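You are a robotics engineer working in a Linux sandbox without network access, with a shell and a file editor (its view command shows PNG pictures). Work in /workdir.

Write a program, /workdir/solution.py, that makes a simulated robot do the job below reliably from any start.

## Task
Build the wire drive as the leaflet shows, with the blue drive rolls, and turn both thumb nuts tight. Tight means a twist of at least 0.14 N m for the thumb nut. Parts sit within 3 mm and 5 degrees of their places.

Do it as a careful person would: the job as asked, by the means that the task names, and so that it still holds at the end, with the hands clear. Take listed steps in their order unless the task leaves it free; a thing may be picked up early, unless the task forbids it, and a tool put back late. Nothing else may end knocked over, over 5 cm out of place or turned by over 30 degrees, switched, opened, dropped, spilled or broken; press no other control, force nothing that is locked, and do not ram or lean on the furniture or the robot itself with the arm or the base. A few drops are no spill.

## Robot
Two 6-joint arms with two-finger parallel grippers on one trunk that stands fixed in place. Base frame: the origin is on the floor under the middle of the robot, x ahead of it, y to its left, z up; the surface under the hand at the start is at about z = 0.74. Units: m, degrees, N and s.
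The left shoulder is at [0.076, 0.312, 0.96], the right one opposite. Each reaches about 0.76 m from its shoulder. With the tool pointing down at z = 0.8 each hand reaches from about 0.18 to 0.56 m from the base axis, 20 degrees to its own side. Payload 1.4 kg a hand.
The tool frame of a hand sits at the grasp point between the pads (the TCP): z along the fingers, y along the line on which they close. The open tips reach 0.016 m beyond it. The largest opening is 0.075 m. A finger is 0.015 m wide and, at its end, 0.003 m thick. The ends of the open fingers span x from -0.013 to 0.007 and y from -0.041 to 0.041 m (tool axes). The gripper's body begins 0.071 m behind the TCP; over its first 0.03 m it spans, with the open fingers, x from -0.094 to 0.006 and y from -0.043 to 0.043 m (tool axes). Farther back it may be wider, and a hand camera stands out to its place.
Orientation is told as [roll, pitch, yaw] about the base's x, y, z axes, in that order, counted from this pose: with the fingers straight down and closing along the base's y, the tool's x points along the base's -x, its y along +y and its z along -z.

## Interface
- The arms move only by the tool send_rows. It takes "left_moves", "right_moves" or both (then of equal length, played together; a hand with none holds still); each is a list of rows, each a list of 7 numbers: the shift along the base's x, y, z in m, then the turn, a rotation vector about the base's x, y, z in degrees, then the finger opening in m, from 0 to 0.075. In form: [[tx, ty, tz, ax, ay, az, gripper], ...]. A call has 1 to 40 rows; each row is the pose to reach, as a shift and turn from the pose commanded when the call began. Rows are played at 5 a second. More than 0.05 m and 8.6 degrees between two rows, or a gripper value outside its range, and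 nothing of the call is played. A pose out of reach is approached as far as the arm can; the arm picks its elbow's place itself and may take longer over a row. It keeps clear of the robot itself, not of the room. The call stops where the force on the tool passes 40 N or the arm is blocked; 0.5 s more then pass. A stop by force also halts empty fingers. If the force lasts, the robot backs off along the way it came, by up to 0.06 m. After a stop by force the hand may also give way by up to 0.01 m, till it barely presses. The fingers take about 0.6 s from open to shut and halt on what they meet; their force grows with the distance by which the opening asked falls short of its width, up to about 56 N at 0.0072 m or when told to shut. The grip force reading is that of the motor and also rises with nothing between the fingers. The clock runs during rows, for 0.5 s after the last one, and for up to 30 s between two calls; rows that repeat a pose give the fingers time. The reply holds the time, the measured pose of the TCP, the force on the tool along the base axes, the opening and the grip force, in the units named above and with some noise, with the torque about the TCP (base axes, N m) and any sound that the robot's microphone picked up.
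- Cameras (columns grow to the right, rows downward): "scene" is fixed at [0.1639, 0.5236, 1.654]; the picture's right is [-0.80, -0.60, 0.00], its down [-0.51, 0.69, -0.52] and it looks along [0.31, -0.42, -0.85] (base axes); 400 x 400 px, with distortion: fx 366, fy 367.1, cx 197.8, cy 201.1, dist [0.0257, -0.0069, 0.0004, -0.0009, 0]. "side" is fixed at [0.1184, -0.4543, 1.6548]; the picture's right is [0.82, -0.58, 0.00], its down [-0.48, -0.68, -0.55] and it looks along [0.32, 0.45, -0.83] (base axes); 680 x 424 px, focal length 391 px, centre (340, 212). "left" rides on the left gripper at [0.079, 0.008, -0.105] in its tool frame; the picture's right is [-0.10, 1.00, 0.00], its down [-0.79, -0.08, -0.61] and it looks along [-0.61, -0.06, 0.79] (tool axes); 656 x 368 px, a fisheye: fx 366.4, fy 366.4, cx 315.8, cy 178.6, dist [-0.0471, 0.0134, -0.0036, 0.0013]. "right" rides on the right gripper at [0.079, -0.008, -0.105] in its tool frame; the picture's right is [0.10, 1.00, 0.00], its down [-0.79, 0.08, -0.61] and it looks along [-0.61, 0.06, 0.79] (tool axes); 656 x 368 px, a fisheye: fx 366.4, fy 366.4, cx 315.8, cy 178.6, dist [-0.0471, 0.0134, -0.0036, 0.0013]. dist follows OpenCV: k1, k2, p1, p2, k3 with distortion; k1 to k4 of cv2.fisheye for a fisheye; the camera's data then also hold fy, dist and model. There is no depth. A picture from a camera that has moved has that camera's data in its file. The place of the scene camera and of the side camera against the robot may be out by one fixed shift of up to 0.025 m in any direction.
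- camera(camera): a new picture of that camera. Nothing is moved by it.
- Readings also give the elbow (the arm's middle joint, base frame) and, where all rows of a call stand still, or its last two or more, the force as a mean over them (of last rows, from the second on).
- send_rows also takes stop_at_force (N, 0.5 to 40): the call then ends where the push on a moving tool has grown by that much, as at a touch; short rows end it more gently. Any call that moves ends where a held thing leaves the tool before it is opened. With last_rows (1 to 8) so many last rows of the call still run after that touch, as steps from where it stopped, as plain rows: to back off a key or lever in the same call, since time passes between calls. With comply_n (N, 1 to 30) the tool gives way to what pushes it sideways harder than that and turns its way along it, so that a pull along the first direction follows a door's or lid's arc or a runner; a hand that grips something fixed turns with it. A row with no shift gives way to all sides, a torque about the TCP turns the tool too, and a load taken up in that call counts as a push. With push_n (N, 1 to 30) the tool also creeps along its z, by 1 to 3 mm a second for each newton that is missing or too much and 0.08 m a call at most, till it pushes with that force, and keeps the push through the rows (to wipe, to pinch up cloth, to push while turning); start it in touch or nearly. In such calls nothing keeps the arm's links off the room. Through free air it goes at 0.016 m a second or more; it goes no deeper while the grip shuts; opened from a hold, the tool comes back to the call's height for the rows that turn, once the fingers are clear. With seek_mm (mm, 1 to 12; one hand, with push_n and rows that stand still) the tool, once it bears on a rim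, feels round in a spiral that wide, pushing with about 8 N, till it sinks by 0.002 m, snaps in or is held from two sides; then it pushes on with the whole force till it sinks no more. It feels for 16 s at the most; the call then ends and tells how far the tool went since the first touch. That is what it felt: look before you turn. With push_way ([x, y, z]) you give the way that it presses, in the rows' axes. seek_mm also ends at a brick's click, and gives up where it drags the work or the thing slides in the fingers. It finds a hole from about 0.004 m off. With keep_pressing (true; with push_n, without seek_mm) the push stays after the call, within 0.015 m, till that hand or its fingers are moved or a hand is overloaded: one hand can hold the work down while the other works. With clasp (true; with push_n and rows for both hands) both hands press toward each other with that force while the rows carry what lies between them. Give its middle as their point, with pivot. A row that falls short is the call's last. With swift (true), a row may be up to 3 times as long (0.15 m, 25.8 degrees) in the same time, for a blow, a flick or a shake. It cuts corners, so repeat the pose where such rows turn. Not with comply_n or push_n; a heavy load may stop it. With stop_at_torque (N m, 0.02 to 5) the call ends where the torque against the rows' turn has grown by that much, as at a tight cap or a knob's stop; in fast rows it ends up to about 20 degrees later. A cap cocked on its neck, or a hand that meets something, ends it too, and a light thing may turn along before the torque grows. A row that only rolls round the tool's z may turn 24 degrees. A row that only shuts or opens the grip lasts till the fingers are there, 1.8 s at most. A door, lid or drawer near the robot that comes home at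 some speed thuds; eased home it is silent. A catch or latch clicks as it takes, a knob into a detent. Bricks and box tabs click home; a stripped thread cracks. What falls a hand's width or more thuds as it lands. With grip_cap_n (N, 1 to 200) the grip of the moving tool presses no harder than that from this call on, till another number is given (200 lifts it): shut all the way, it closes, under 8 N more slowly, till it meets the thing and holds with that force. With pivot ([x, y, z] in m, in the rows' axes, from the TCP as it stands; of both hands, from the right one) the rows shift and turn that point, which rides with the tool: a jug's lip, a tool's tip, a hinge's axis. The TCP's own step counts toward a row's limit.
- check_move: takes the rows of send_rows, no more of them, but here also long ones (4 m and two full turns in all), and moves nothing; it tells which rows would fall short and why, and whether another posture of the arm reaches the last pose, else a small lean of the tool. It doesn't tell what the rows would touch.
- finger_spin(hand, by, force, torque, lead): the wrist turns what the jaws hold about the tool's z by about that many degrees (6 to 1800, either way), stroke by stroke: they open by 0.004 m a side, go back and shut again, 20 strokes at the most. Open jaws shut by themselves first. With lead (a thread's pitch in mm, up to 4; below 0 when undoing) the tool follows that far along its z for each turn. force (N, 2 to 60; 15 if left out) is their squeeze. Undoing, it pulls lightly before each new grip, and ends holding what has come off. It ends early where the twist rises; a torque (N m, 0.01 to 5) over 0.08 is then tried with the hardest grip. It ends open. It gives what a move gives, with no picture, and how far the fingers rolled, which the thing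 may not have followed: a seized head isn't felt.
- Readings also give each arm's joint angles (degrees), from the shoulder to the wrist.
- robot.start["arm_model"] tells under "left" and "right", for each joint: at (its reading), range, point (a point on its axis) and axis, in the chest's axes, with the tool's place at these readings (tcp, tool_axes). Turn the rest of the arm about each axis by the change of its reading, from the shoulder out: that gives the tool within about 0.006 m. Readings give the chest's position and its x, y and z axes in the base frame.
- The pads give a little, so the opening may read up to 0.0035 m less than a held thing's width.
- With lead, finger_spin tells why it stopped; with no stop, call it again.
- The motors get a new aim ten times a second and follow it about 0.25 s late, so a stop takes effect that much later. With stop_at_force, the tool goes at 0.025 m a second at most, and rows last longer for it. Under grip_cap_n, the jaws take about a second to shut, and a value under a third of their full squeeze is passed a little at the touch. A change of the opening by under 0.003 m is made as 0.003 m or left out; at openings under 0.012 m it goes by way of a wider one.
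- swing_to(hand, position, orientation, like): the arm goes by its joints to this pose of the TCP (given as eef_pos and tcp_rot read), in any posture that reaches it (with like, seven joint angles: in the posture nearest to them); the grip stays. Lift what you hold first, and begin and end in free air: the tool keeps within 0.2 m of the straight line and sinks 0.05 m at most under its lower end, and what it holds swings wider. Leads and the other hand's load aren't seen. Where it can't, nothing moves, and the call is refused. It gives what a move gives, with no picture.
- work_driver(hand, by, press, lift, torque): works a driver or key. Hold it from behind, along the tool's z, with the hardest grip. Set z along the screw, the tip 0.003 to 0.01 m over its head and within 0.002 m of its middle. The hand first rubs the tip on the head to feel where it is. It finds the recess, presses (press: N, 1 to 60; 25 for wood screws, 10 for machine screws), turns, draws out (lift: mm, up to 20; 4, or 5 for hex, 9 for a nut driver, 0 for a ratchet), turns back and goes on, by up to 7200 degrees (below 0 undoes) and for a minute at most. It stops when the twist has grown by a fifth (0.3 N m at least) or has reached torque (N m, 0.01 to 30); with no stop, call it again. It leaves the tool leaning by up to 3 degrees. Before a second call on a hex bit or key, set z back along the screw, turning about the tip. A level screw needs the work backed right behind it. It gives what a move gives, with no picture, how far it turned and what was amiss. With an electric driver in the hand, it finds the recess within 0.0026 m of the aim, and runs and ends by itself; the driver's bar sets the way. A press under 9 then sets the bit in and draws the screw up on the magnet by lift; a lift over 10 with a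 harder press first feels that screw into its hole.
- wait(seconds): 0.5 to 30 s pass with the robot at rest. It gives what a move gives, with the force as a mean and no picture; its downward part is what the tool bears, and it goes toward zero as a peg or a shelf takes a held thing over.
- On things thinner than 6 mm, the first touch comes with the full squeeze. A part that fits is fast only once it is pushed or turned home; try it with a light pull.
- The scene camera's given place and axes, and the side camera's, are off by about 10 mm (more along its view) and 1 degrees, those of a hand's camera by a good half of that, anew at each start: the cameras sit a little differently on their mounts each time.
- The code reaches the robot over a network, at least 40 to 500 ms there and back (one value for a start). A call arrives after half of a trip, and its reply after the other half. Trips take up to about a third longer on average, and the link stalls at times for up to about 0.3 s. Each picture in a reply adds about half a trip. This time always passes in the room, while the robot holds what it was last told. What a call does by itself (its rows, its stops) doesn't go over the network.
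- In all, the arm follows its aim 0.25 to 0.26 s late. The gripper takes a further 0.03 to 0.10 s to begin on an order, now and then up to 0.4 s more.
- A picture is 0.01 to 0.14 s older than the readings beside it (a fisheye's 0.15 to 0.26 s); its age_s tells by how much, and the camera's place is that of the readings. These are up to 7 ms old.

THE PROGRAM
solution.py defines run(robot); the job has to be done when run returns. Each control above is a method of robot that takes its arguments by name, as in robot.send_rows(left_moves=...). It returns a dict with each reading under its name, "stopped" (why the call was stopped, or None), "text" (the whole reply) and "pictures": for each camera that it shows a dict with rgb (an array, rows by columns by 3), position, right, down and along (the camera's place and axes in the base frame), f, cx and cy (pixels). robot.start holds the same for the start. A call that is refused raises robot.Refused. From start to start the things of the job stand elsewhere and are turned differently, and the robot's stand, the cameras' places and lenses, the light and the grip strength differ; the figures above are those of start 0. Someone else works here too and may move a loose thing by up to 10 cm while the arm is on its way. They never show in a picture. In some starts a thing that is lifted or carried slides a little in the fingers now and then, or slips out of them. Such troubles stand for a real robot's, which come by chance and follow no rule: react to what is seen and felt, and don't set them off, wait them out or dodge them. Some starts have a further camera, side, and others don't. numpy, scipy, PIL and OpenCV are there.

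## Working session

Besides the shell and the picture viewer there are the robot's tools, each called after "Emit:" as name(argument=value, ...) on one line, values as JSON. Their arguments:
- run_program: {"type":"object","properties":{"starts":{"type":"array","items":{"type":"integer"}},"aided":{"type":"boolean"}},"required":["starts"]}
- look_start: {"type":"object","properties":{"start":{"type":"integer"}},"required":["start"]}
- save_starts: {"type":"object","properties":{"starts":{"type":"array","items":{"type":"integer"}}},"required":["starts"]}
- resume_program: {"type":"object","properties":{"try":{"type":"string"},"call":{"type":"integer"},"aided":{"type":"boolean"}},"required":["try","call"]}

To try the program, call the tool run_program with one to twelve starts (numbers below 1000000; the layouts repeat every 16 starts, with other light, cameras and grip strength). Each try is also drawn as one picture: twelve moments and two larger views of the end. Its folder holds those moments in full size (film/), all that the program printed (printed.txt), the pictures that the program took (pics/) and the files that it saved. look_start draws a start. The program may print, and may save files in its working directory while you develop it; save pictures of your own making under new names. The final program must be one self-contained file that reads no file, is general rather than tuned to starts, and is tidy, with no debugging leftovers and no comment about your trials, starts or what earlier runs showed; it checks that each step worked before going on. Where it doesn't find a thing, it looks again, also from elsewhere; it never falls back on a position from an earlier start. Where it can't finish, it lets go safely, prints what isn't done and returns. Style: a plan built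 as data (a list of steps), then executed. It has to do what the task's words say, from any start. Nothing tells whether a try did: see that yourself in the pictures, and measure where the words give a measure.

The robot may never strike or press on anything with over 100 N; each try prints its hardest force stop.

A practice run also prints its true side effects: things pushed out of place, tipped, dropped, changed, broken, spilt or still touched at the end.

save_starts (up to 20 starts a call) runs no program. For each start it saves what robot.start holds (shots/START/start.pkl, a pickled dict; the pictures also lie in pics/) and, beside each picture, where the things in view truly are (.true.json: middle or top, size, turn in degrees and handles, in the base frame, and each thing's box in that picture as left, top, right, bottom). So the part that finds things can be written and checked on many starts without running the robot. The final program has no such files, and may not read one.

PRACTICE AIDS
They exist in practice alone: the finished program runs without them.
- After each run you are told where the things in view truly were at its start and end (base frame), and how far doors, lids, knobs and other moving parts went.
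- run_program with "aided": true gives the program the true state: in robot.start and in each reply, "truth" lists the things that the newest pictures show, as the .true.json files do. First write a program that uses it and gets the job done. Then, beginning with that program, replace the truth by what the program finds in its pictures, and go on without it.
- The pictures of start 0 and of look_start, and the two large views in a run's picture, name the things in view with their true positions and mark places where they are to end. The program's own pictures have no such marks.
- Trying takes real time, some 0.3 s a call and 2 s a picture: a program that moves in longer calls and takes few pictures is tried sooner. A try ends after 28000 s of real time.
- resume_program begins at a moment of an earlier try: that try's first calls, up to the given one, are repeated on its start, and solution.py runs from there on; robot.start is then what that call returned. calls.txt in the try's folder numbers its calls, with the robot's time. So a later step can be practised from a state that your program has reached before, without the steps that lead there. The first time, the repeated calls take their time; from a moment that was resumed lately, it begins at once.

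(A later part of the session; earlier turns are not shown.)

```bash
cd /workdir; cat src/h_bench.py; sed -n 1,130p src/d_view.py
```

```text
# ---------------------------------------------------------------- what is known of the bench

class Bench:
    """The plate, the loose things and the fitted ones, and the arms' errors as they show against the plate."""

    def __init__(self, arms):
        self.arms = arms
        self.plate = self.leaflet = None
        self.sights, self.loose, self.fitted, self.bare = [], [], {}, []

    @property
    def table(self):
        return self.plate[2, 3] + TABLE

    def assembly(self, plate=None, without=None):
        plate = self.plate if plate is None else plate
        return [(PLATE, plate)] + [(t.kind.shape, plate @ t.place) for t in self.fitted.values() if t is not without]

    def fixtures(self):
        return [(PLATFORM, np.eye(4))] + ([] if self.leaflet is None else [(LEAFLET, self.leaflet)])

    def solids(self, without=None):
        loose = [(t.kind.shape, t.place) for t in self.loose if t is not without and not t.lost]
        return self.assembly(without=without) + self.fixtures() + loose

    def add_sight(self, view, found):
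        """Takes in one more view of the plate, and fits the plate's place and both arms' errors to all of them."""
        weight = inv(inv(found.information + belief(50, 20)) * 2 + inv(belief(0.3, 0.1)))
        self.plate = self.plate if self.sights else upright(found.place)
        self.sights.append((view.arm, view.readings, inv(found.place) @ view.tool, weight))
        state = np.r_[self.plate[:3, 3], heading(self.plate), np.concatenate([arm.errors for arm in self.arms])]
        usual = np.r_[0, 0, TABLE_HEIGHT - TABLE, 0, np.tile(USUAL_ERRORS, len(self.arms))]
        prior = block_diag(np.diag([0, 0, 1.5 ** -2, 0]), *[inv(ERROR_SPREADS @ ERROR_SPREADS.T)] * len(self.arms))
        size = len(USUAL_ERRORS)
        for round_ in range(3):
            left, right = prior.copy(), prior @ (usual - state)
            for arm, readings, seen, weight in self.sights:
                own = np.r_[0:4, 4 + size * self.arms.index(arm) + np.arange(size)]

                def miss(x):
                    return untwist(seen @ inv(arm.true(readings, x[4:])) @ pose(x[:3], turn("z", x[3])))

                now = miss(state[own])
                slope = np.array([miss(state[own] + 0.01 * e) - now for e in np.eye(4 + size)]).T * 100
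                trust = weight / (1 + now @ weight @ now / 40) if round_ else weight
                left[np.ix_(own, own)] += slope.T @ trust @ slope
                right[own] -= slope.T @ trust @ now
            state = state + np.linalg.solve(left, right)
        self.plate = pose(state[:3], turn("z", state[3]))
        for arm, errors in zip(self.arms, state[4:].reshape(-1, size)):
            arm.set_errors(errors)

    def room(self, points, without=None, enough=20.0):
        """The least distance of the points from the table and from all that stands on it or hangs over it."""
        table = min(self.table, math.inf if without is None else without.place[2, 3])
        least = min(enough, points[:, 2].min() - table + 6)
        low, high = points.min(0), points.max(0)
        for shape, place in self.solids(without):
            centre = apply(place, shape.centre)
            if norm(centre - np.clip(centre, low, high)) < shape.radius + enough:
                near = points[norm(points - centre, axis=1) < shape.radius + enough]
                if len(near):
                    doubt = 12 * (shape is LEAFLET) + 5 * (shape is PLATFORM)
                    distance = shape.distance(apply(inv(place), near)).min()
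                    least = min(least, max(distance - doubt, distance / 3 - doubt / 9))
        return least

    def route(self, arm, goal, cloud):
        """The corners of the lowest way up, across and down on which these points of the tool keep clear."""
        routes = []
        for pull, level in itertools.product((0, 90, 180), TABLE_HEIGHT + np.array([62, 100, 116, 145, 185, 235])):
            first, last = (arm.drawn_in(shift(z=max(0, level - apply(end, cloud)[:, 2].min())) @ end) for end in (arm.aim, goal))
            across = arm.way(last, begin=first, step=20)
            middle = across[len(across) // 2]
            corners = [first] + [pose(unit((arm.chain.base - middle[:3, 3]) * (1, 1, 0)) * pull) @ middle] * (pull > 0) + [last]
            tools = [first] + arm.way(*corners[1:], begin=first, step=20)
            routes.append((min(self.room(apply(tool, cloud)) for tool in tools), corners))
            if routes[-1][0] > 14:
                break
        return max(routes, key=lambda route: route[0])[1]

    def travel(self, arm, goal, opening=None):
        """Sends the other arm home, then takes this one over all that is in the way to the goal."""
        for other in self.arms:
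            if other is not arm and norm(other.aim[:3, 3] - other.home[:3, 3]) > 30:
                self.move(other, other.home)
        self.move(arm, goal, opening)
        arm.rest()

    def move(self, arm, goal, opening=None):
        corners = []
        for corner in self.route(arm, goal, arm.cloud(max(arm.opening, opening or 0), arm.load)):
            if min(norm(corner[:3, 3] - end[:3, 3]) for end in (arm.aim, goal)) > 3:
                corners += [corner] * 3
        arm.go(*corners, goal, opening=opening, step=40.0 if arm.load is None else 24.0)


# ---------------------------------------------------------------- pictures and fitting shapes to them

class View:
    """One picture with its lens; frame is the camera's pose in the base frame."""

    def __init__(self, picture):
        self.rgb = np.asarray(picture["rgb"])[:, :, :3]
        self.size = np.array(self.rgb.shape[1::-1])
        self.focal = np.array([picture["f"], picture.get("fy") or picture["f"]], float)
        self.middle = np.array([picture["cx"], picture["cy"]], float) - 0.5
        self.fisheye = picture.get("model") == "fisheye"
        given = picture.get("dist")
        self.dist = np.zeros(5) if given is None else np.asarray(given, float)
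        u, _, v = np.linalg.svd(np.array([picture[k] for k in ("right", "down", "along")], float).T)
        self.given = pose(np.asarray(picture["position"], float) * 1000, u @ v)
        self.frame = self.given
        self.covers = []

    def pixels(self, points):
        """Pixels of points given in the camera's own frame."""
        d = self.dist
        if self.fisheye:
            r = np.hypot(points[..., 0], points[..., 1]) + 1e-9
            t = np.arctan2(r, points[..., 2])
            s = t * t
            flat = points[..., :2] * (t * (1 + s * (d[0] + s * (d[1] + s * (d[2] + s * d[3])))) / r)[..., None]
        else:
            flat = points[..., :2] / np.maximum(points[..., 2:], 1e-6)
            s = np.minimum((flat ** 2).sum(-1, keepdims=True), 2.0)
            flat = flat * (1 + s * (d[0] + s * (d[1] + s * d[4])))
        return flat * self.focal + self.middle

    def project(self, points):
        return self.pixels(apply(inv(self.frame), points))

    def rays(self, pixels):
        """Directions in the base frame."""
        d = self.dist
        flat = (np.asarray(pixels, float) - self.middle) / self.focal
        bent = norm(flat, axis=-1, keepdims=True) + 1e-9
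        t = bent
        for _ in range(6):
            s = t * t
            t = bent / (1 + s * (d[0] + s * (d[1] + s * (d[2] + s * d[3] if self.fisheye else d[4]))))
        t = t if self.fisheye else np.arctan(t)
        return np.concatenate([flat / bent * np.sin(t), np.cos(t)], -1) @ self.frame[:3, :3].T

    def inside(self, pixels, margin=2):
        return np.all((pixels >= margin) & (pixels <= self.size - 1 - margin), axis=-1)

    @property
    @functools.lru_cache(maxsize=5)
    def tensor(self):
        """Squared colour gradients (xx, xy, yy) at twice the picture's size, in units of a faint edge."""
        colour = self.rgb.astype(np.float32) * np.float32(110 / np.clip(np.median(self.rgb[..., 1]), 50, 160))
        colour = cv2.transform(colour, np.float32([[0.4, 0.4, 0.2], [0.6, -0.6, 0], [0.3, 0.3, -0.6]]))
        colour = cv2.GaussianBlur(cv2.resize(colour, None, fx=2, fy=2, interpolation=cv2.INTER_CUBIC), (0, 0), 1.0)
        gx, gy = (cv2.Scharr(colour, cv2.CV_32F, *order, scale=1 / 16) for order in ((1, 0), (0, 1)))
        add = np.ones((1, 3), np.float32)
        tensor = cv2.merge([cv2.transform(a * b, add) for a, b in ((gx, gx), (gx, gy), (gy, gy))])
        grain = math.sqrt(np.percentile(tensor[::7, ::7, 0] + tensor[::7, ::7, 2], 35))
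        tensor /= np.float32((2.0 + 1.5 * grain) ** 2)
        return tensor

    def strength(self, pixels, normals):
        """Gradient across the normals, and how purely it runs that way; pixels is (n, m, 2)."""
        t = cv2.remap(self.tensor, (pixels * 2 + 0.5).astype(np.float32), None, cv2.INTER_LINEAR)
        x, y = normals[:, :1], normals[:, 1:]
        across = np.maximum(t[..., 0] * x * x + 2 * t[..., 1] * x * y + t[..., 2] * y * y, 0)
        return np.sqrt(across), across / (t[..., 0] + t[..., 2] + 1e-6)

    def candidates(self, pixels, normals, reach):
        """Offsets along the normals of the edges within reach, and their weights."""
        offsets = np.arange(-reach - 0.5, reach + 0.6, 0.5)
        s, pure = self.strength(pixels[:, None] + offsets[None, :, None] * normals[:, None], normals)
        a, b, c = s[:, :-2], s[:, 1:-1], s[:, 2:]
        peak = (b > a) & (b >= c)
        fine = 0.25 * (c - a) / np.maximum(2 * b - a - c, 1e-6)
        return offsets[1:-1] + np.where(peak, fine, 0), peak * pure[:, 1:-1] ** 5 * b * b / (1 + b * b)

    @property
    @functools.lru_cache(maxsize=8)
    def maps(self):
        """Thinned and blurred edges for each of eight directions, at half size."""
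        t = cv2.resize(self.tensor, tuple(map(int, self.size)), interpolation=cv2.INTER_AREA)
        total, maps = t[..., 0] + t[..., 2] + 1e-6, []
        for a in np.arange(8) * math.pi / 8:
            x, y = math.cos(a), math.sin(a)
            across = t[..., 0] * x * x + 2 * t[..., 1] * x * y + t[..., 2] * y * y
            pure = (across / total) ** 2
            edge = cv2.dilate(pure ** 2 * pure * across / (3 + across), np.ones((2, 2), np.uint8), anchor=(0, 0))[::2, ::2]
            maps.append(cv2.GaussianBlur(edge, (0, 0), 0.9) - 0.7 * cv2.GaussianBlur(edge, (0, 0), 4))
        return np.array(maps)


def outline(view, shape, place, others=()):
    """The shape's visible edge points: in its own frame, their pixels, the normals there, and pixels per mm."""
    to_camera = inv(view.frame) @ place
    eye = inv(to_camera)[:3, 3]
    points, tangents = shape.edges(eye, lean(place) > 45)
    seen = apply(to_camera, points)
    keep = (seen[:, 2] > 5) & view.inside(view.pixels(seen), 3)
    points, tangents = points[keep], tangents[keep]
    keep = ~shape.hides(eye, points)
    for group, grow in ((others, 0.4), (view.covers, 1.2)):
        for other, where in group:
            if keep.any():
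                change = inv(where) @ place
                keep[keep] = ~other.hides(apply(change, eye), apply(change, points[keep]), grow)
    points, tangents = points[keep], tangents[keep]
    seen = apply(to_camera, points)
    pixels = view.pixels(seen)
    way = view.pixels(seen + 0.1 * tangents @ to_camera[:3, :3].T) - pixels
    length = norm(way, axis=1) + 1e-9
    return points, pixels, np.c_[-way[:, 1], way[:, 0]] / length[:, None], length * 10


def evidence(view, shape, place, others, sigma):
    """Normal equations for a small move of the shape in its own frame; its matched and its whole edge length."""
    points, pixels, normals, scale = outline(view, shape, place, others)
    if len(points) < 4:
        return np.zeros((6, 6)), np.zeros(6), 0.0, 0.0
    offsets, weights = view.candidates(pixels, normals, math.ceil(2.5 * sigma))
    weights = weights * np.exp(-offsets ** 2 / (2 * sigma ** 2))
    total = weights.sum(1)
    miss = (weights * offsets).sum(1) / (total + 1e-9)
    length = np.minimum(scale * shape.step, 5.0)
    trust = total / (total + 0.15) * length / (12 * sigma ** 2)
```

```bash
cd /workdir; cat src/g_find.py; sed -n 1,200p src/l_job.py
```

```text
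# ---------------------------------------------------------------- finding things on the green mat

SURE, PLAIN, LIKELY, FAINT = 0.45, 0.38, 0.32, 0.17


def tints(view):
    """Per pixel, against the mat: the logarithms of red / green, of blue / green and of the brightness."""
    logs = np.log(cv2.GaussianBlur(view.rgb.astype(np.float32), (0, 0), 0.7) + 4)
    raw = np.dstack([logs[..., 0] - logs[..., 1], logs[..., 2] - logs[..., 1], logs[..., 1]])
    sample = raw[::3, ::3].reshape(-1, 3)
    green = -(sample[:, 0] + sample[:, 1]) / 2
    sample = sample[(green > 0.13) & (green < 0.33) & (sample[:, 0] < -0.02) & (sample[:, 1] < -0.08) & (sample[:, 2] > 3.6)]
    return raw - np.float32(np.median(sample, axis=0) if len(sample) > 200 else (-0.2, -0.25, 4.6))


def plate_guesses(views, count=3):
    """Likely places of the plate, best first: a grey rectangle with mat all round. It may lie the other way round."""
    cell = 4.0
    xs, ys = np.arange(60, 900, cell), np.arange(-760, 760, cell)
    grid = np.dstack([*np.meshgrid(xs, ys), np.full((len(ys), len(xs)), TABLE_HEIGHT - TABLE)])
    grey, mat, seen = np.zeros((3,) + grid.shape[:2], np.float32)
    for view in views:
        u, v, light = cv2.split(tints(view))
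        pixels = view.project(grid).astype(np.float32)
        free = view.inside(pixels) & (apply(inv(view.frame), grid)[..., 2] > 50)
        for shape, place in view.covers:
            free[free] = ~shape.hides(apply(inv(place), view.frame[:3, 3]), apply(inv(place), grid[free]), 1.0)
        free &= cv2.remap(light, pixels, None, cv2.INTER_LINEAR) > -0.6
        for total, mask in ((grey, (np.hypot(u - 0.3, v - 0.13) < 0.16) & (light < 0.85)), (mat, np.hypot(u, v) < 0.12)):
            total += free * cv2.remap(mask.astype(np.float32), pixels, None, cv2.INTER_LINEAR)
        seen += free
    grey, mat = (2 * grey - seen) / (seen + 0.2), (mat - 0.7 * grey) / (seen + 0.2)
    x, y = np.meshgrid(*[np.arange(-40, 41) * cell] * 2)
    yaws, scores = np.arange(-180, 0, 5), []
    for a in np.radians(yaws):
        out = np.maximum(np.abs(x * math.cos(a) + y * math.sin(a)) - 88, np.abs(y * math.cos(a) - x * math.sin(a)) - 60)
        inner, rim = np.float32(out < 0), np.float32((out > 0) & (out < 30))
        scores.append(cv2.filter2D(grey, -1, inner / inner.sum()) + cv2.filter2D(mat, -1, rim / rim.sum()))
    best, guesses = np.max(scores, axis=0), []
    for _ in range(count):
        row, column = np.unravel_index(best.argmax(), best.shape)
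        guesses.append(pose(grid[row, column], turn("z", yaws[np.argmax([s[row, column] for s in scores])])))
        best[norm(grid - grid[row, column], axis=2) < 100] = -9
    return guesses


def colours(view, solids):
    """The colour of every second pixel; HIDDEN where the hand or one of the solids shows."""
    u, v, light = cv2.split(np.ascontiguousarray(tints(view)[::2, ::2]))
    grey, gold = np.hypot(u - 0.28, v - 0.1) < 0.2, (v < -0.4) & (u > 0.1)
    tests = {MAT: (np.hypot(u, v) < 0.12) & (light > -1.1), BLUE: (v > 0.36) & (u < 0.2), GREEN: (u < -0.25) & (v < -0.1),
             RED: (u > 0.85), YELLOW: gold & (light > 0.1), BRASS: gold, STEEL: grey & (light > -0.55), BLACK: grey | (light < -1.1)}
    labels = np.select(list(tests.values()), list(tests), OTHER).astype(np.uint8)
    pixels = np.dstack(np.meshgrid(*(np.arange(1, n, 4) for n in view.size)))
    hidden = np.zeros(pixels.shape[:2], bool)
    for shape, place in list(view.covers) + list(solids):
        hidden |= silhouette(view, shape, place, pixels, 2.0)
    labels[cv2.resize(hidden.astype(np.uint8), labels.shape[::-1], interpolation=cv2.INTER_NEAREST) > 0] = HIDDEN
    return labels


def silhouette(view, shape, place, pixels, grow=0.0):
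    back = inv(place)
    eye = apply(back, view.frame[:3, 3])
    return shape.hides(eye, eye + 2000 * view.rays(pixels.reshape(-1, 2)) @ back[:3, :3].T, grow).reshape(pixels.shape[:-1])


class Survey:
    """What several pictures show of the table round the plate, leaving out the solids that are known."""

    CELL = 4.0

    def __init__(self, views, plate, solids):
        self.views, self.plate, self.solids = views, plate, solids
        self.labels = [colours(view, solids) for view in views]
        self.cells = np.dstack(np.meshgrid(np.arange(-580, 581, self.CELL), np.arange(-368, 421, self.CELL)))

    def shares(self, height):
        """Per colour and cell at this height, the weight of the pictures that show that colour there."""
        points = apply(self.plate, np.dstack([self.cells, np.full(self.cells.shape[:2], TABLE + height)]))
        total = np.zeros((HIDDEN,) + points.shape[:2], np.float32)
        for view, labels in zip(self.views, self.labels):
            seen = apply(inv(view.frame), points)
            found = cv2.remap(labels, (view.pixels(seen) / 2).astype(np.float32), None, cv2.INTER_NEAREST, borderValue=HIDDEN)
            weight = np.where(seen[..., 2] > 0, (300 / norm(seen, axis=2)) ** 3, 0)
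            total += (found == np.arange(HIDDEN)[:, None, None]) * weight.astype(np.float32)
        return total

    def leaflet(self):
        """Its foot is a straight edge of its own length at which the mat ends."""
        shares = self.shares(0)
        mat = (np.minimum(4 * shares[MAT], shares.sum(0)) * 2 - shares.sum(0)) / (shares.sum(0) + 0.03)
        x, y = np.meshgrid(*[np.arange(-64, 65) * self.CELL] * 2)
        yaws, scores = np.arange(-30, 31, 2), []
        for a in np.radians(yaws):
            side, back = np.abs(x * math.cos(a) + y * math.sin(a)) - 210, y * math.cos(a) - x * math.sin(a)
            paper = np.float32((side < 0) & (back > 0) & (back < 40))
            rim = np.float32((side < 30) & (back > -24) & (back < 40)) - paper
            scores.append(cv2.filter2D(mat, -1, rim / rim.sum() - paper / paper.sum()) * (self.cells[..., 1] > 70))
        k, row, column = np.unravel_index(np.argmax(scores), np.shape(scores))
        guess = self.plate @ shift(*self.cells[row, column], TABLE) @ turn("z", yaws[k])
        return upright(fit(self.views, LEAFLET, guess, belief((15, 8, 1), (0.2, 0.2, 2)), self.solids, sigmas=(5, 3, 2)).place)

    def bare(self):
        """Points near the plate that have mat, or loose things on it, all round them."""
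        shares = self.shares(0)
        mat = np.uint8(shares[MAT] > 0.5 * shares.sum(0))
        mat = cv2.erode(cv2.dilate(mat, np.ones((21, 21), np.uint8)), np.ones((43, 43), np.uint8), borderValue=0)
        cells = self.cells[2::10, ::10][mat[2::10, ::10] > 0]
        return apply(self.plate, [(*cell, TABLE) for cell in cells if norm(cell) < 370] or np.zeros((0, 3)))

    def spots(self, shares, kind):
        """Places on the table where a patch of the kind's main colour stands out, the plainest first."""
        share = shares[[YELLOW, BRASS] if kind.colours[0] in (YELLOW, BRASS) else [kind.colours[0]]].sum(0) / (shares.sum(0) + 0.03)
        around = cv2.GaussianBlur(shares[MAT] / (shares.sum(0) + 0.03), (0, 0), 10)
        peak = cv2.GaussianBlur(share, (0, 0), 1.8) - cv2.GaussianBlur(share, (0, 0), 8)
        tops = (peak >= cv2.dilate(peak, np.ones((11, 11), np.uint8))) & (peak > 0.1) & (around > 0.2)
        return [apply(self.plate, (*cell, TABLE)) for cell in self.cells[tops][np.argsort(-peak[tops])]]

    def shown(self, k, points):
        """The share of the points that picture k shows."""
        seen = apply(inv(self.views[k].frame), points)
        pixels = self.views[k].pixels(seen)
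        free = self.views[k].inside(pixels) & (seen[:, 2] > 0)
        free[free] = self.labels[k][tuple((pixels[free, ::-1] / 2).astype(int).T)] != HIDDEN
        return free.mean()

    def best_views(self, point, count):
        def worth(k):
            eye = self.views[k].frame[:3, 3]
            around = point + 25 * np.array(list(itertools.product((-1, 0, 1), (-1, 0, 1), (0, 1))))
            return self.shown(k, around) ** 3 * max(eye[2] - point[2], 1) ** 0.5 / norm(eye - point) ** 2.5

        order = sorted(range(len(self.views)), key=worth, reverse=True)[:count]
        return [k for k in order if worth(k) > 0.2 * worth(order[0])]

    def match(self, kind, point, poses):
        """Those of the poses, slid about near the point, whose silhouettes cover the most of the kind's colours."""
        slides = np.dstack(np.meshgrid(*[np.arange(-32, 33, 2.0)] * 2))
        middle = point + (0, 0, kind.shape.centre[2])
        places = [pose(point) @ p for p in poses]
        totals, areas = np.zeros((len(poses),) + slides.shape[:2]), np.zeros(len(poses))
        for k in self.best_views(point, 3):
            view, worth = self.views[k], kind.worth[self.labels[k]]
            centre = view.project(middle)
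            scale = view.focal[0] / norm(view.frame[:3, 3] - middle)
            r = int(kind.shape.radius * scale * 0.62) + 3
            moves = (view.project(middle + np.dstack([slides, 0 * slides[..., 0]])) - centre) / 2
            reach = int(np.abs(moves).max()) + 2
            patch = cv2.getRectSubPix(np.pad(worth, 1), (2 * (r + reach) + 1,) * 2, tuple(centre / 2 + 1))
            pixels = centre + 2.0 * np.dstack(np.meshgrid(*[np.arange(-r, r + 1)] * 2))
            for n, place in enumerate(places):
                inner = silhouette(view, kind.shape, place, pixels).astype(np.float32)
                rim = cv2.dilate(inner, np.ones((5, 5), np.uint8)) - inner
                answer = cv2.matchTemplate(patch, inner, cv2.TM_CCORR) - 0.5 * cv2.matchTemplate(np.maximum(patch, 0), rim, cv2.TM_CCORR)
                totals[n] += cv2.remap(answer, (moves + reach).astype(np.float32), None, cv2.INTER_LINEAR)
                areas[n] += inner.sum()
        tops = totals.reshape(len(poses), -1)
        return [(tops[n].max() / max(areas[n], 1), tops[n].max(), shift(*slides.reshape(-1, 2)[tops[n].argmax()]) @ places[n])
                for n in np.argsort(-tops.max(1))]

    def identify(self, kind, point, down):
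        """The thing of this kind, with that direction down, that best explains what shows at the point; or None."""
        matches, things = self.match(kind, point, kind.poses(down)), []
        for fill, cover, place in matches[:4]:
            if fill > 0.2 and cover > 0.8 * matches[0][1]:
                prior = belief((4, 4, 2), (0.5, 0.5, 8) if down == UPRIGHT else (3, 3, 8), place)
                fits = [search(self.views[k], kind.shape, [place], 5, prior, self.solids, 1, (2.5, 1.6, 1))
                        for k in self.best_views(apply(place, kind.shape.centre), 3)]
                fits = sorted(fits, key=lambda f: -f.score * min(1, f.length / 100))[:2]
                if fits:
                    score = np.mean([f.score for f in fits]) + 0.3 * (fill - 0.65) - 0.04 * (down != UPRIGHT)
                    things.append(Thing(kind, fits[0].place, score))
        return max(things, key=lambda thing: thing.score, default=None)

    def best_at(self, kind, point, shaken):
        """The same over all the ways in which it can rest, if it has been shaken."""
        things = filter(None, [self.identify(kind, point, down) for down in (UPRIGHT, *FALLS[kind] * shaken)])
        return max(things, key=lambda thing: thing.score, default=None)

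    def leaning(self, kind, near):
        """The same in any pose at all, at the spot nearest to this point; or None."""
        point = min(self.spots(self.shares(8), kind), key=lambda spot: norm(spot - near), default=near)
        views = [self.views[k] for k in self.best_views(point, 4)]
        return stray_near([pose(point)], map(tuple, directions(40)), self.solids, views, kind) if len(views) > 1 else None

    def things(self, wanted, shaken, area):
        """The most likely places of things of the wanted kinds, near the area's points. The shaken kinds may have fallen over."""
        shares, found = self.shares(8), []
        for kind in (k for k in KINDS if k in wanted):
            for point in [point for point in self.spots(shares, kind) if norm(area - point, axis=1).min() < 75][:10]:
                sure = [t for t in found if t.score > SURE]
                if sum(t.kind is kind for t in sure) < wanted.count(kind) and not any(t.covers(point) for t in sure):
                    found += filter(None, [self.best_at(kind, point, kind in shaken)])
        chosen = []
        for thing in sorted(found, key=lambda t: -t.score):
            room = sum(t.kind is thing.kind for t in chosen) < wanted.count(thing.kind)
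            if room and not any(t.covers(thing.middle) or thing.covers(t.middle) for t in chosen):
                chosen.append(thing)
        return chosen


def stray_near(anchors, downs, solids, views, kind):
    """The thing of this kind that best explains what the pictures show near the anchors. It may lean on the solids in any way."""
    shape = kind.shape
    slides = np.mgrid[-30:31:2, -30:31:2, 0:25:4].reshape(3, -1, 7).transpose(1, 2, 0) @ anchors[0][:3, :3].T
    worths = [kind.worth[colours(view, ())] for view in views]

    def look_up(table, pixels):
        return cv2.remap(table, pixels.astype(np.float32), None, cv2.INTER_LINEAR)

    def overlap(place):
        return np.mean(np.min([other.distance(apply(inv(where) @ place, shape.skin)) for other, where in solids], axis=0) < -2)

    def slid(place):
        middle = apply(place, shape.centre)
        total = sum(look_up(slide_scores(view, shape, place, (), 45)[0], (view.project(middle + slides) - view.project(middle)) / 2 + 45)
                    for view in views)
        return total.max(), pose(slides.reshape(-1, 3)[total.argmax()]) @ place

    def thing_from(start):
        found = fit(views, shape, start, belief(5, 12), solids, sigmas=(3, 2, 1.4, 1))
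        fill = np.mean([look_up(worth, view.project(apply(found.place, shape.skin))[None] / 2) for view, worth in zip(views, worths)])
        LOG("stray", found, fill, overlap(found.place))
        return Thing(kind, found.place, found.score * min(1, found.length / 300) + 0.3 * (fill - 0.65) - overlap(found.place))

    starts = [slid(anchor @ place) for anchor in anchors for down in downs for place in kind.poses(down)]
    starts = [start for _, start in sorted(starts, key=lambda s: (overlap(s[1]) > 0.15, -s[0]))[:24]]
    best = max(map(thing_from, starts), key=lambda thing: thing.score)
    for size in (35, 25, 15):
        turns = [pose(shape.centre) @ turn(axis, a) @ pose(-shape.centre) for axis in "xyz" for a in (-size, size)]
        best = max(best, *(thing_from(best.place @ change) for change in turns), key=lambda thing: thing.score)
    return best


# ---------------------------------------------------------------- doing the job

PITCH = 1.25
TRIES = 10
# The search for a pin or pocket, outward and sideways: to and fro, once round, and back to the middle.
SWEEP = [(out, 0) for out in np.r_[-3:4.1:0.7, 3:-2.1:-1]]
SWEEP += [(-2.5 * math.cos(a), 2.5 * math.sin(a)) for a in np.arange(13) * 0.6] + [(0, 1.2)] + [(0, 0)] * 5


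def zigzag(count, size=1.3):
    return np.r_[size * (-1.0) ** np.arange(count - 4), 0.9, -0.7, 0, 0]


def offset(goal, place):
    """Shifts (mm) and turns (degrees) of the place against the goal."""
    return untwist(inv(goal) @ place) / DEGREES


class Load:
    """A thing in the fingers: held is its pose in the tool as last seen, expected where the pads should have it."""

    def __init__(self, thing, grip, held):
        self.thing, self.grip, self.kind = thing, grip, thing.kind
        x, y, _ = (held @ grip.frame)[1, :3]
        closing = math.degrees(math.atan2(-x, y))
        self.contact = grip.frame @ turn("z", 90 * round(closing / 90) if grip.flat else closing)
        now = held @ self.contact
        squared = pose(now[:3, 3] * (1, 0, 1), rot(cross(now[:3, 1], np.array([0, 1.0, 0]))) @ now[:3, :3])
        self.held = self.expected = squared @ inv(self.contact)

    def firmness(self, slack=1.0):
        """How well the pads fix the thing; slack widens it for sliding and pivoting between them."""
        axes = self.contact[:3, :3].T
        change = np.block([[axes, axes @ cross(self.contact[:3, 3], np.eye(3))], [np.zeros((3, 3)), axes]])
        return change.T @ belief((1.2 * slack, 0.4, 1.2 * slack), (0.6, 0.8 * slack, 0.3 if self.grip.flat else 5)) @ change

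    def slides(self):
        """Poses in the tool to which the thing may have slid."""
        moves = [shift(x, 0, z) for x in (-4, 0, 4) for z in (0, -4, -8)] + [turn("y", a) for a in (-20, -10, 10, 20)]
        return [self.held @ self.contact @ move @ inv(self.contact) for move in moves]


class Job:
    """Carries out the steps of the plan; plate is the plate's place as the working hand last saw it."""

    def __init__(self, robot):
        self.bench = Bench([Arm(robot, side, robot.start) for side in ("left", "right")])
        self.scout = Scout(self.bench)
        self.arm, self.plate = self.bench.arms[0], None

    @property
    def load(self):
        return self.arm.load

    # ---- taking and letting go

    def spot(self, view, thing, reach):
        """Takes the thing's place from the picture, searching within reach pixels if it isn't just where it was."""
        kind, others = thing.kind, self.bench.solids(thing)
        found = fit([view], kind.shape, thing.place, thing.doubt(1.5, 2), others)
        if reach > 20 or found.score < 0.35:
            yaws = np.arange(4) * kind.period / 4 if kind.round and kind.period else (0,)
            wider = search(view, kind.shape, [thing.place @ turn("z", a) for a in yaws], reach, thing.doubt(6, 8), others)
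            found = max(found, wider, key=lambda f: f.gain)
        LOG("spot", view, found, thing, reach)
        if found.score < (0.14 if thing.fallen else 0.22):
            thing.lost = True
            raise Trouble("the %s is not where it was seen" % kind.name)
        thing.place = found.place if thing.fallen else upright(found.place)

    def take(self, way, from_mat=True):
        bench, arm, thing, grip, planned, opening = self.bench, way.arm, way.thing, way.grip, way.thing.place, way.grip.width + way.gap

        def grasp(rise=0.0):
            place = thing.place @ turn("z", heading(inv(thing.place) @ planned) * thing.kind.round)
            return arm.drawn_in(raised(place @ grip.tool, rise, grip.slanted))

        (lowest, highest), cloud = thing.kind.levels(planned), arm.cloud(opening)
        rises = max(highest + 16, lowest + 36) - apply(planned @ grip.tool, cloud)[:, 2].min() + np.arange(0, 41, 10)
        self.arm, above = arm, next((rise for rise in rises if bench.room(apply(grasp(rise), cloud), thing) > 9), rises[0])
        descent = (above - 3, *[(above + 12) / 2] * grip.slanted, 12, 0)
        thing.failures.append((arm, grasp()))
        bench.travel(arm, grasp(above), opening=opening)
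        view = arm.look()
        if from_mat:
            self.scout.confirm(view, thing)
        self.spot(view, thing, 30)
        if from_mat and cost_of(bench, arm, grasp(), opening, thing, grip.slanted) == math.inf:
            raise Trouble("the %s needs another grip" % thing.kind.name)
        thing.shaken = True
        arm.settle(*map(grasp, descent))
        for _ in range(4):
            self.spot(arm.look(), thing, 16)
            miss = offset(grasp(), arm.tool)[:3]
            LOG("at grasp", miss)
            if np.all(np.abs(miss) < (2.0, 2.3, 1.7)):
                break
            if miss[2] < -6:
                arm.settle(arm.drawn_in(raised(arm.aim, above - 5, grip.slanted)), grasp(above - 3), *map(grasp, descent))
            else:
                arm.settle(grasp(5), pose(0.5 * (arm.aim - arm.tool)[:3, 3]) @ grasp())
        arm.grip(0, grip_cap_n=200)
        LOG("closed", arm.opening, grip.width)
        if not -4 < arm.opening - grip.width < 2:
            thing.lost = True
            self.let_go(grip, way.gap)
            raise Trouble("the fingers did not get the %s" % thing.kind.name)
        arm.load, thing.failures = Load(thing, grip, inv(arm.tool) @ thing.place), []
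        bench.loose.remove(thing)
        if grip.slanted:
            self.back_out()

    def back_out(self):
        """Draws the held thing out along the fingers if there is more room that way than straight up."""
        arm, cloud = self.arm, self.arm.cloud(self.arm.opening, self.load)
        up, back = (self.bench.room(np.vstack([apply(raised(arm.aim, rise, slanted), cloud) for rise in (8, 16, 25, 35, 50)]))
                    for slanted in (False, True))
        if up < min(back, 2):
            arm.go(arm.drawn_in(raised(arm.aim, 25, True)), step=5)

    def let_go(self, grip, gap):
        arm, self.arm.load = self.arm, None
        arm.play([arm.tool] * 3)
        arm.grip(grip.width + gap)
        arm.go(*(arm.drawn_in(raised(arm.aim, rise, grip.slanted)) for rise in (15, 38)), step=8)

    def held_place(self):
        if self.arm.opening < self.load.grip.width - 5:
            raise Trouble("the %s slipped from the fingers" % self.load.kind.name)
        return self.arm.tool @ self.load.held

    def tool_for(self, place, rise=0.0):
        return self.arm.drawn_in(shift(z=rise) @ place @ inv(self.load.held))

    def locate(self, view, covers=()):
        """Takes the plate's place from the picture. If that is far from the one expected, the arm's errors are fitted anew."""
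        bench = self.bench
        others = bench.assembly()[1:] + list(covers)
        found = fit([view], PLATE, bench.plate, belief(1.5, 0.3), others)
        self.plate = found.place
        if found.score < 0.42:
            wider = plate_in(view, bench.plate, others)
            LOG("locate", found.score, wider.score, wider.length, offset(bench.plate, wider.place))
            if wider.score > max(1.3 * found.score, 0.33) and wider.length > 300:
                seen = inv(view.frame) @ wider.place
                bench.add_sight(view, wider)
                self.plate = view.arm.placed(view).frame @ seen

    def sight(self):
        """Looks where the held thing sits in the fingers, and where the plate lies from here."""
        self.held_place()
        view, load, shape = self.arm.look(), self.load, self.load.kind.shape
        self.locate(view, [(shape, view.tool @ load.held)])
        others = self.bench.assembly(self.plate)
        held = fit([view], shape, view.tool @ load.held, load.firmness(), others, view.tool @ load.expected)
        slid = max((fit([view], shape, view.tool @ start, load.firmness(4), others) for start in load.slides()), key=lambda f: f.gain)
        LOG("sight", view, held, slid, self)
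        if slid.score > max(1.3 * held.score, 0.3):
            held, load.expected = slid, inv(view.tool) @ slid.place
        load.held = inv(view.tool) @ held.place
        LOG("plate", view, self)
        return view

    def height_over(self, goal):
        """Looks how high the held thing is over this pose on the plate; infinite if it is beside it.

        A picture hardly tells distance, so most of what the thing seems to be too near or too far is taken back.
        """
        eye, place = self.sight().frame[:3, 3], self.held_place()
        way, miss = unit(place[:3, 3] - eye), (place - self.plate @ goal)[:3, 3]
        height = miss[2] - way[2] * (miss[:2] @ way[:2]) / (way[:2] @ way[:2] + 0.3)
        LOG("height", height, miss)
        return height if norm(miss[:2]) < 6 else math.inf

    def lower(self, goal, force, wiggle=0.0):
        """Lowers the held thing to the goal and presses it down."""
        count = math.ceil(max(offset(goal, self.held_place())[2], 5) / 2.5)
        start, end = pose(((self.arm.tool - self.arm.aim)[:3, 3]) * (0, 0, 1)) @ self.arm.aim, self.tool_for(goal)
        tools = [between(start, end, (k + 1) / count) for k in range(count)]
        tools += [self.tool_for(goal @ turn("z", wiggle * a)) for a in (0, 0) + (0.5, 1, 0.3, -0.3, -1, -0.5) * bool(wiggle) + (0,) * 6]
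        self.arm.play(tools, zigzag(len(tools)), presses=np.minimum(np.arange(len(tools)) / 3 + 0.5, force))
        LOG("lower", offset(goal, self.held_place()))

    def set_down(self, place, gap):
        """Sets the held thing on the mat. If it leans, it drops onto its foot or its side."""
        bench, thing, grip = self.bench, self.load.thing, self.load.grip
        bench.travel(self.arm, self.tool_for(place, 30))
        self.sight()
        self.arm.settle(self.tool_for(place, 8), step=6, free=True)
        self.lower(place, 1.3)
        thing.lost = lean(place) > 1
        thing.place = self.held_place() if thing.lost else pose((*self.held_place()[:2, 3], place[2, 3]), upright(self.held_place()))
        bench.loose.append(thing)
        self.let_go(grip, gap)

    def fetch(self, step):
        """Takes up a part for this step, first of all one that has dropped on the plate. Returns the pose in which it is to go on."""
        bench = self.bench
```

```bash
cd /workdir; sed -n 200,453p src/l_job.py
```

```text
        bench = self.bench
        for relay in (True, False, False, False, False):
            self.scout.find_lost(step.kind)
            seat = bench.plate @ step.seat @ turn("z", step.swing)
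            things = [thing for thing in bench.loose if thing.kind is step.kind and not thing.lost]
            strays = [thing for thing in things if thing.middle[2] > bench.plate[2, 3]]
            way = best_way(bench, strays, seat, relay) or best_way(bench, things, seat, relay)
            if way is None:
                for thing in things:
                    thing.lost = True
                break
            LOG("way", step.label, way)
            self.take(way)
            end = way.end @ turn("z", heading(way.grip.tool @ self.load.held) * step.kind.round)
            if way.final:
                return inv(bench.plate) @ end
            self.set_down(end, way.gap)
        raise Trouble("no arm can bring the %s" % step.label)

    # ---- putting parts on

    def feel(self, goal, entry, aim):
        """Lands the thing near its pin or pocket and slides it about, pressing ever harder. Returns where it ends."""
        frame, flat = turn("z", bearing(self.arm, goal[:3, 3]))[:3, :3], self.load.kind.flat

        def tool(spot, up, k=0):
            wiggle = np.radians([1.5 * math.sin(0.85 * k), 1.5 * math.sin(0.6 * k), 2.5 * math.sin(1.3 * k)]) * flat
            return self.tool_for(pose(frame @ (*(aim + spot), entry + up)) @ goal @ pose(axes=rot(wiggle)))

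        self.arm.settle(tool(SWEEP[0], 4), step=6)
        LOG("felt from", frame.T @ (self.held_place() - goal)[:3, 3])
        tools = [tool(SWEEP[0], up) for up in (2, 0, -1)] + [tool(spot, -1, k * any(spot)) for k, spot in enumerate(SWEEP)]
        presses = np.interp(range(len(tools)), (1, 3, 19, 33), (0, 1, 1.1, 4.5 if flat else 2.2))
        self.arm.play(tools, zigzag(len(tools)), presses=presses)
        LOG("felt to", aim[1], entry, frame.T @ (self.held_place() - goal)[:3, 3])
        return (frame.T @ (self.held_place() - goal)[:3, 3])[:2]

    def landings(self, step, goal):
        """Lands the held thing on its pin or pocket again and again, aiming against the way it drifts."""
        bench, clear = self.bench, max(step.entry, STUD_TOP - goal[2, 3] if step.kind is BLUE_ROLL else 0)
        bench.travel(self.arm, self.tool_for(bench.plate @ goal, clear + 16))
        self.sight()
        drift = np.zeros(2)
        for aside in (0, 0, 0, -1, 1, 0, -2, 2):
            self.arm.settle(self.tool_for(self.plate @ goal, clear + 8), step=6, free=True)
            self.sight()
            end = self.feel(self.plate @ goal, step.entry, (0, aside) - drift)
            drift = np.clip(drift + 0.4 * (end - (0, aside)), -2.5, 2.5)
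            yield

    def push_home(self, step, goal):
        """Presses the held thing down to its seat, swings it shut and lets it go."""
        self.lower(self.plate @ goal, 1.6)
        seat = goal if step.kind.round else step.seat @ turn("z", -step.swing / 8)
        if step.swing:
            self.lower(self.plate @ seat, 0.7)
        for force in (2.5, 4.0, 0):
            height = self.height_over(seat)
            if not (force and 1.8 < height < math.inf):
                break
            self.lower(self.plate @ seat, force, 9.0 if step.kind.round else 2.0)
        if height > step.entry - 2.8:
            raise Trouble("the %s did not go down" % step.label)
        self.bench.fitted[step.label] = Thing(step.kind, seat)
        self.let_go(self.load.grip, PLACING_GAP)

    def inspect(self, step, view):
        """Measures the fitted part in the picture. Returns its pose on the plate."""
        bench, thing = self.bench, self.bench.fitted[step.label]
        self.locate(view)
        seat = self.plate @ pose(step.seat[:3, 3], thing.place)
        yaws = np.arange(3) * step.kind.period / 3 if step.kind.round else (0, -8, 8, 3 * step.swing, 5 * step.swing)
        starts = [seat @ turn("z", a) for a in sorted(set(yaws))] + [seat @ shift(z=z) for z in (3.5, 7, 11)]
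        found = max((fit([view], step.kind.shape, start, belief((0.7, 0.7, 3), (1, 1, 5)), bench.assembly(self.plate, thing)) for start in starts),
                    key=lambda f: f.score)
        LOG("inspect", view, found, step, self)
        if found.score < 0.22:
            self.unfit(step, seat).lost = True
            raise Trouble("the %s is not on the plate" % step.label)
        return inv(self.plate) @ found.place

    def unfit(self, step, place):
        """Counts a fitted part among the loose ones again."""
        thing = self.bench.fitted.pop(step.label)
        thing.place, thing.shaken = upright(place), True
        self.bench.loose.append(thing)
        return thing

    def check(self, step, view=None):
        """Looks whether the part sits right, and seats it again if not. It is less strict after a second look."""
        for allowed in (2.0 if view is None else 2.8, 2.4, 2.8, 2.8):
            place, view = self.inspect(step, view or self.arm.look()), None
            miss = offset(step.seat, place)
            yaw = 0.0 if step.kind.round else miss[5] + step.swing / 6
            if abs(miss[2]) < allowed and abs(yaw) < allowed * (1.0 if step.swing else 1.4):
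                self.bench.fitted[step.label].place = step.seat @ turn("z", heading(place))
                return
            thing = self.unfit(step, self.plate @ place)
            options = holds(self.bench, thing, thing.place, PLACING_GAP)
            if not options:
                break
            self.take(Way(*options[0], TIGHT_GAP, thing, thing.place), from_mat=False)
            self.sight()
            self.push_home(step, step.seat @ turn("z", heading(inv(self.plate) @ self.held_place())))
        raise Trouble("the %s does not sit right" % step.label)

    def fit(self, step):
        if step.label not in self.bench.fitted:
            if step.locks:
                self.review(Step("review", step.locks))
            goal = self.fetch(step)
            if not any(self.height_over(goal) < step.entry - 3 for _ in self.landings(step, goal)):
                raise Trouble("the %s did not go in" % step.label)
            self.push_home(step, goal)
        self.check(step)

    def review(self, step):
        """Goes back to a part that can swivel, since later work may have turned it."""
        bench = self.bench
        if step.label not in bench.fitted:
            self.fit(step)
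        elif view := self.scout.close_look(bench.fitted[step.label], bench.plate @ step.seat):
            self.check(step, view)

    # ---- the thumb nuts

    def start(self, step):
        """Turns the nut onto its stud till a light pull doesn't lift it off."""
        goal = self.fetch(step) @ turn("z", START_TURN)
        yaws = np.r_[np.linspace(0, -2 * START_TURN, 11), np.full(9, -2 * START_TURN)]
        presses = np.r_[np.full(12, 2.2), 1, 0, -1, -2, np.full(4, -2.8)]
        for _ in self.landings(step, goal):
            self.arm.play([self.tool_for(self.plate @ goal @ turn("z", a), step.entry) for a in yaws], zigzag(len(yaws)), presses=presses)
            if self.height_over(goal) < step.entry + 3:
                self.bench.fitted[step.label] = Thing(NUT, shift(z=step.entry) @ step.seat)
                self.let_go(self.load.grip, TIGHT_GAP)
                return
        raise Trouble("the thread did not take the %s" % step.label)

    def tighten(self, step):
        if step.label not in self.bench.fitted:
            self.start(step)
        bench = self.bench
        wrench = min((Wrench(arm, bench.plate @ step.seat, tilt) for arm in bench.arms for tilt in (16, 24)), key=lambda w: w.cost)
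        self.arm = wrench.arm
        bench.travel(self.arm, wrench.at(0, 38), opening=wrench.opening)
        height = offset(step.seat, self.inspect(step, self.arm.look()))[2]
        wrench.centre = (self.plate @ step.seat)[:3, 3]
        self.arm.settle(wrench.at(0, 26), wrench.at(0, -1), step=4)
        tight = wrench.run_down(height / PITCH * 360)
        self.let_go(wrench.grip, TIGHT_GAP)
        height = offset(step.seat, self.inspect(step, self.arm.look()))[2]
        if not tight or height > 2.2:
            raise Trouble("the %s is not tight yet" % step.label)
        bench.fitted[step.label].place = step.seat

    # ---- the whole job

    def recover(self):
        """After trouble: sets down what the hand holds, or notes that it is gone."""
        bench, arm, load = self.bench, self.arm, self.load
        if load is not None and arm.opening > load.grip.width - 5:
            load.thing.place = self.held_place()
            way = easiest(Righting(load.kind).puts(bench, load.thing, [(0, arm, load.grip)]))
            if way is None:
                raise Trouble("there is no room to set down the %s" % load.kind.name)
            self.set_down(way.end @ turn("z", heading(load.grip.tool @ load.held) * load.kind.round), way.gap)
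        elif load is not None:
            load.thing.place, load.thing.lost, arm.load = upright(arm.tool @ load.held), True, None
            bench.loose.append(load.thing)

    def carry_out(self, step):
        for _ in range(TRIES):
            try:
                self.recover()
                return getattr(self, step.action)(step)
            except Trouble as trouble:
                print("%s %s: %s" % (step.action, step.label, trouble))
        raise Trouble("gave up after %d tries" % TRIES)

    def withdraw(self):
        """Lets go of whatever is held and takes both hands away."""
        for action in [self.recover] + [functools.partial(self.bench.move, arm, arm.home) for arm in self.bench.arms]:
            try:
                action()
            except Trouble as trouble:
                print("While clearing the hands: %s" % trouble)


class Wrench:
    """Turns a thumb nut stroke by stroke. At a tilt of 16 degrees the wrist stays over the stud; more tilt reaches farther."""

    def __init__(self, arm, seat, tilt):
        self.arm, self.centre, self.grip = arm, seat[:3, 3], Grip(NUT, 0, tilt, NUT.floors[0])
        self.facing, self.opening = bearing(arm, self.centre), self.grip.width + TIGHT_GAP
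        self.sweep = max((a for a in range(0, 81, 5) if all(strain(arm, self.at(b, 0)) < 0.7 for b in (0, -a, a))), default=0)
        self.cost = effort(arm, self.at(0, 0)) + tilt / 2.5 - self.sweep / 10

    def at(self, yaw, height):
        return pose(self.centre + (0, 0, height), turn("z", self.facing + yaw)) @ self.grip.tool

    @property
    def yaw(self):
        return heading(self.arm.tool @ inv(self.at(0, 0)))

    def stroke(self, end, size, height, **options):
        yaws = np.linspace(self.yaw, end, math.ceil(abs(end - self.yaw) / size) + 1)[1:]
        return self.arm.play([self.arm.aim] + [self.at(a, height) for a in (*yaws, end, end, end)], (1.5, -1.1, 0), **options)

    def turn_back(self, end):
        self.arm.play([self.arm.tool] * 2)
        if not self.stroke(end, 18, -1, opening=self.opening, swift=True):
            raise Trouble("the open fingers were stopped at the nut")

    def run_down(self, left):
        """Turns the nut on with a light grip, slowly over the last of the degrees left. Tells whether it got tight."""
        while left > -700:
            self.turn_back(self.sweep)
            far = left > 500
            free = self.stroke(-self.sweep, 16 if far else 7.5, -2, opening=0, grip_cap_n=24, stop_at_torque=0.15, swift=far)
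            left -= max(self.sweep - self.yaw, 20)
            LOG("stroke", left, self.yaw, free, self.arm.opening, self.arm.moment, self.arm.tool[:3, 3] - self.at(self.yaw, 0)[:3, 3])
            if (not free or left < -300) and left < 700 and self.pull_tight():
                return True
        return False

    def pull_tight(self):
        """Turns on with the full grip till the wrist lags behind and its torque is well over what is asked."""
        arm, held_up = self.arm, 0
        self.turn_back(min(self.sweep, 30))
        arm.grip(0, grip_cap_n=200)
        for yaw in np.arange(self.yaw - 3, -min(self.sweep, 40), -2.5):
            if not arm.play([self.at(yaw, -2)] * 2) or arm.opening < self.grip.width - 4:
                break
            LOG("tight", self.yaw - yaw, arm.moment)
            lag, torque = self.yaw - yaw, arm.moment[2]
            held_up += lag > 3.0 and torque > 0.38
            if held_up == 5 or lag > 3.6 and torque > 0.52:
                return True
        return False


def run(robot):
    job, left = Job(robot), list(PLAN)
    try:
        job.scout.take_stock(robot.start["pictures"])
        while left:
            job.carry_out(left[0])
            LOG("done", left[0], job)
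            left.pop(0)
    except (Trouble, robot.Refused) as trouble:
        print("Stopped: %s" % trouble)
    job.withdraw()
    print("Not done: " + ", ".join("%s %s" % (step.action, step.label) for step in left) if left else "The wire drive is built.")
```

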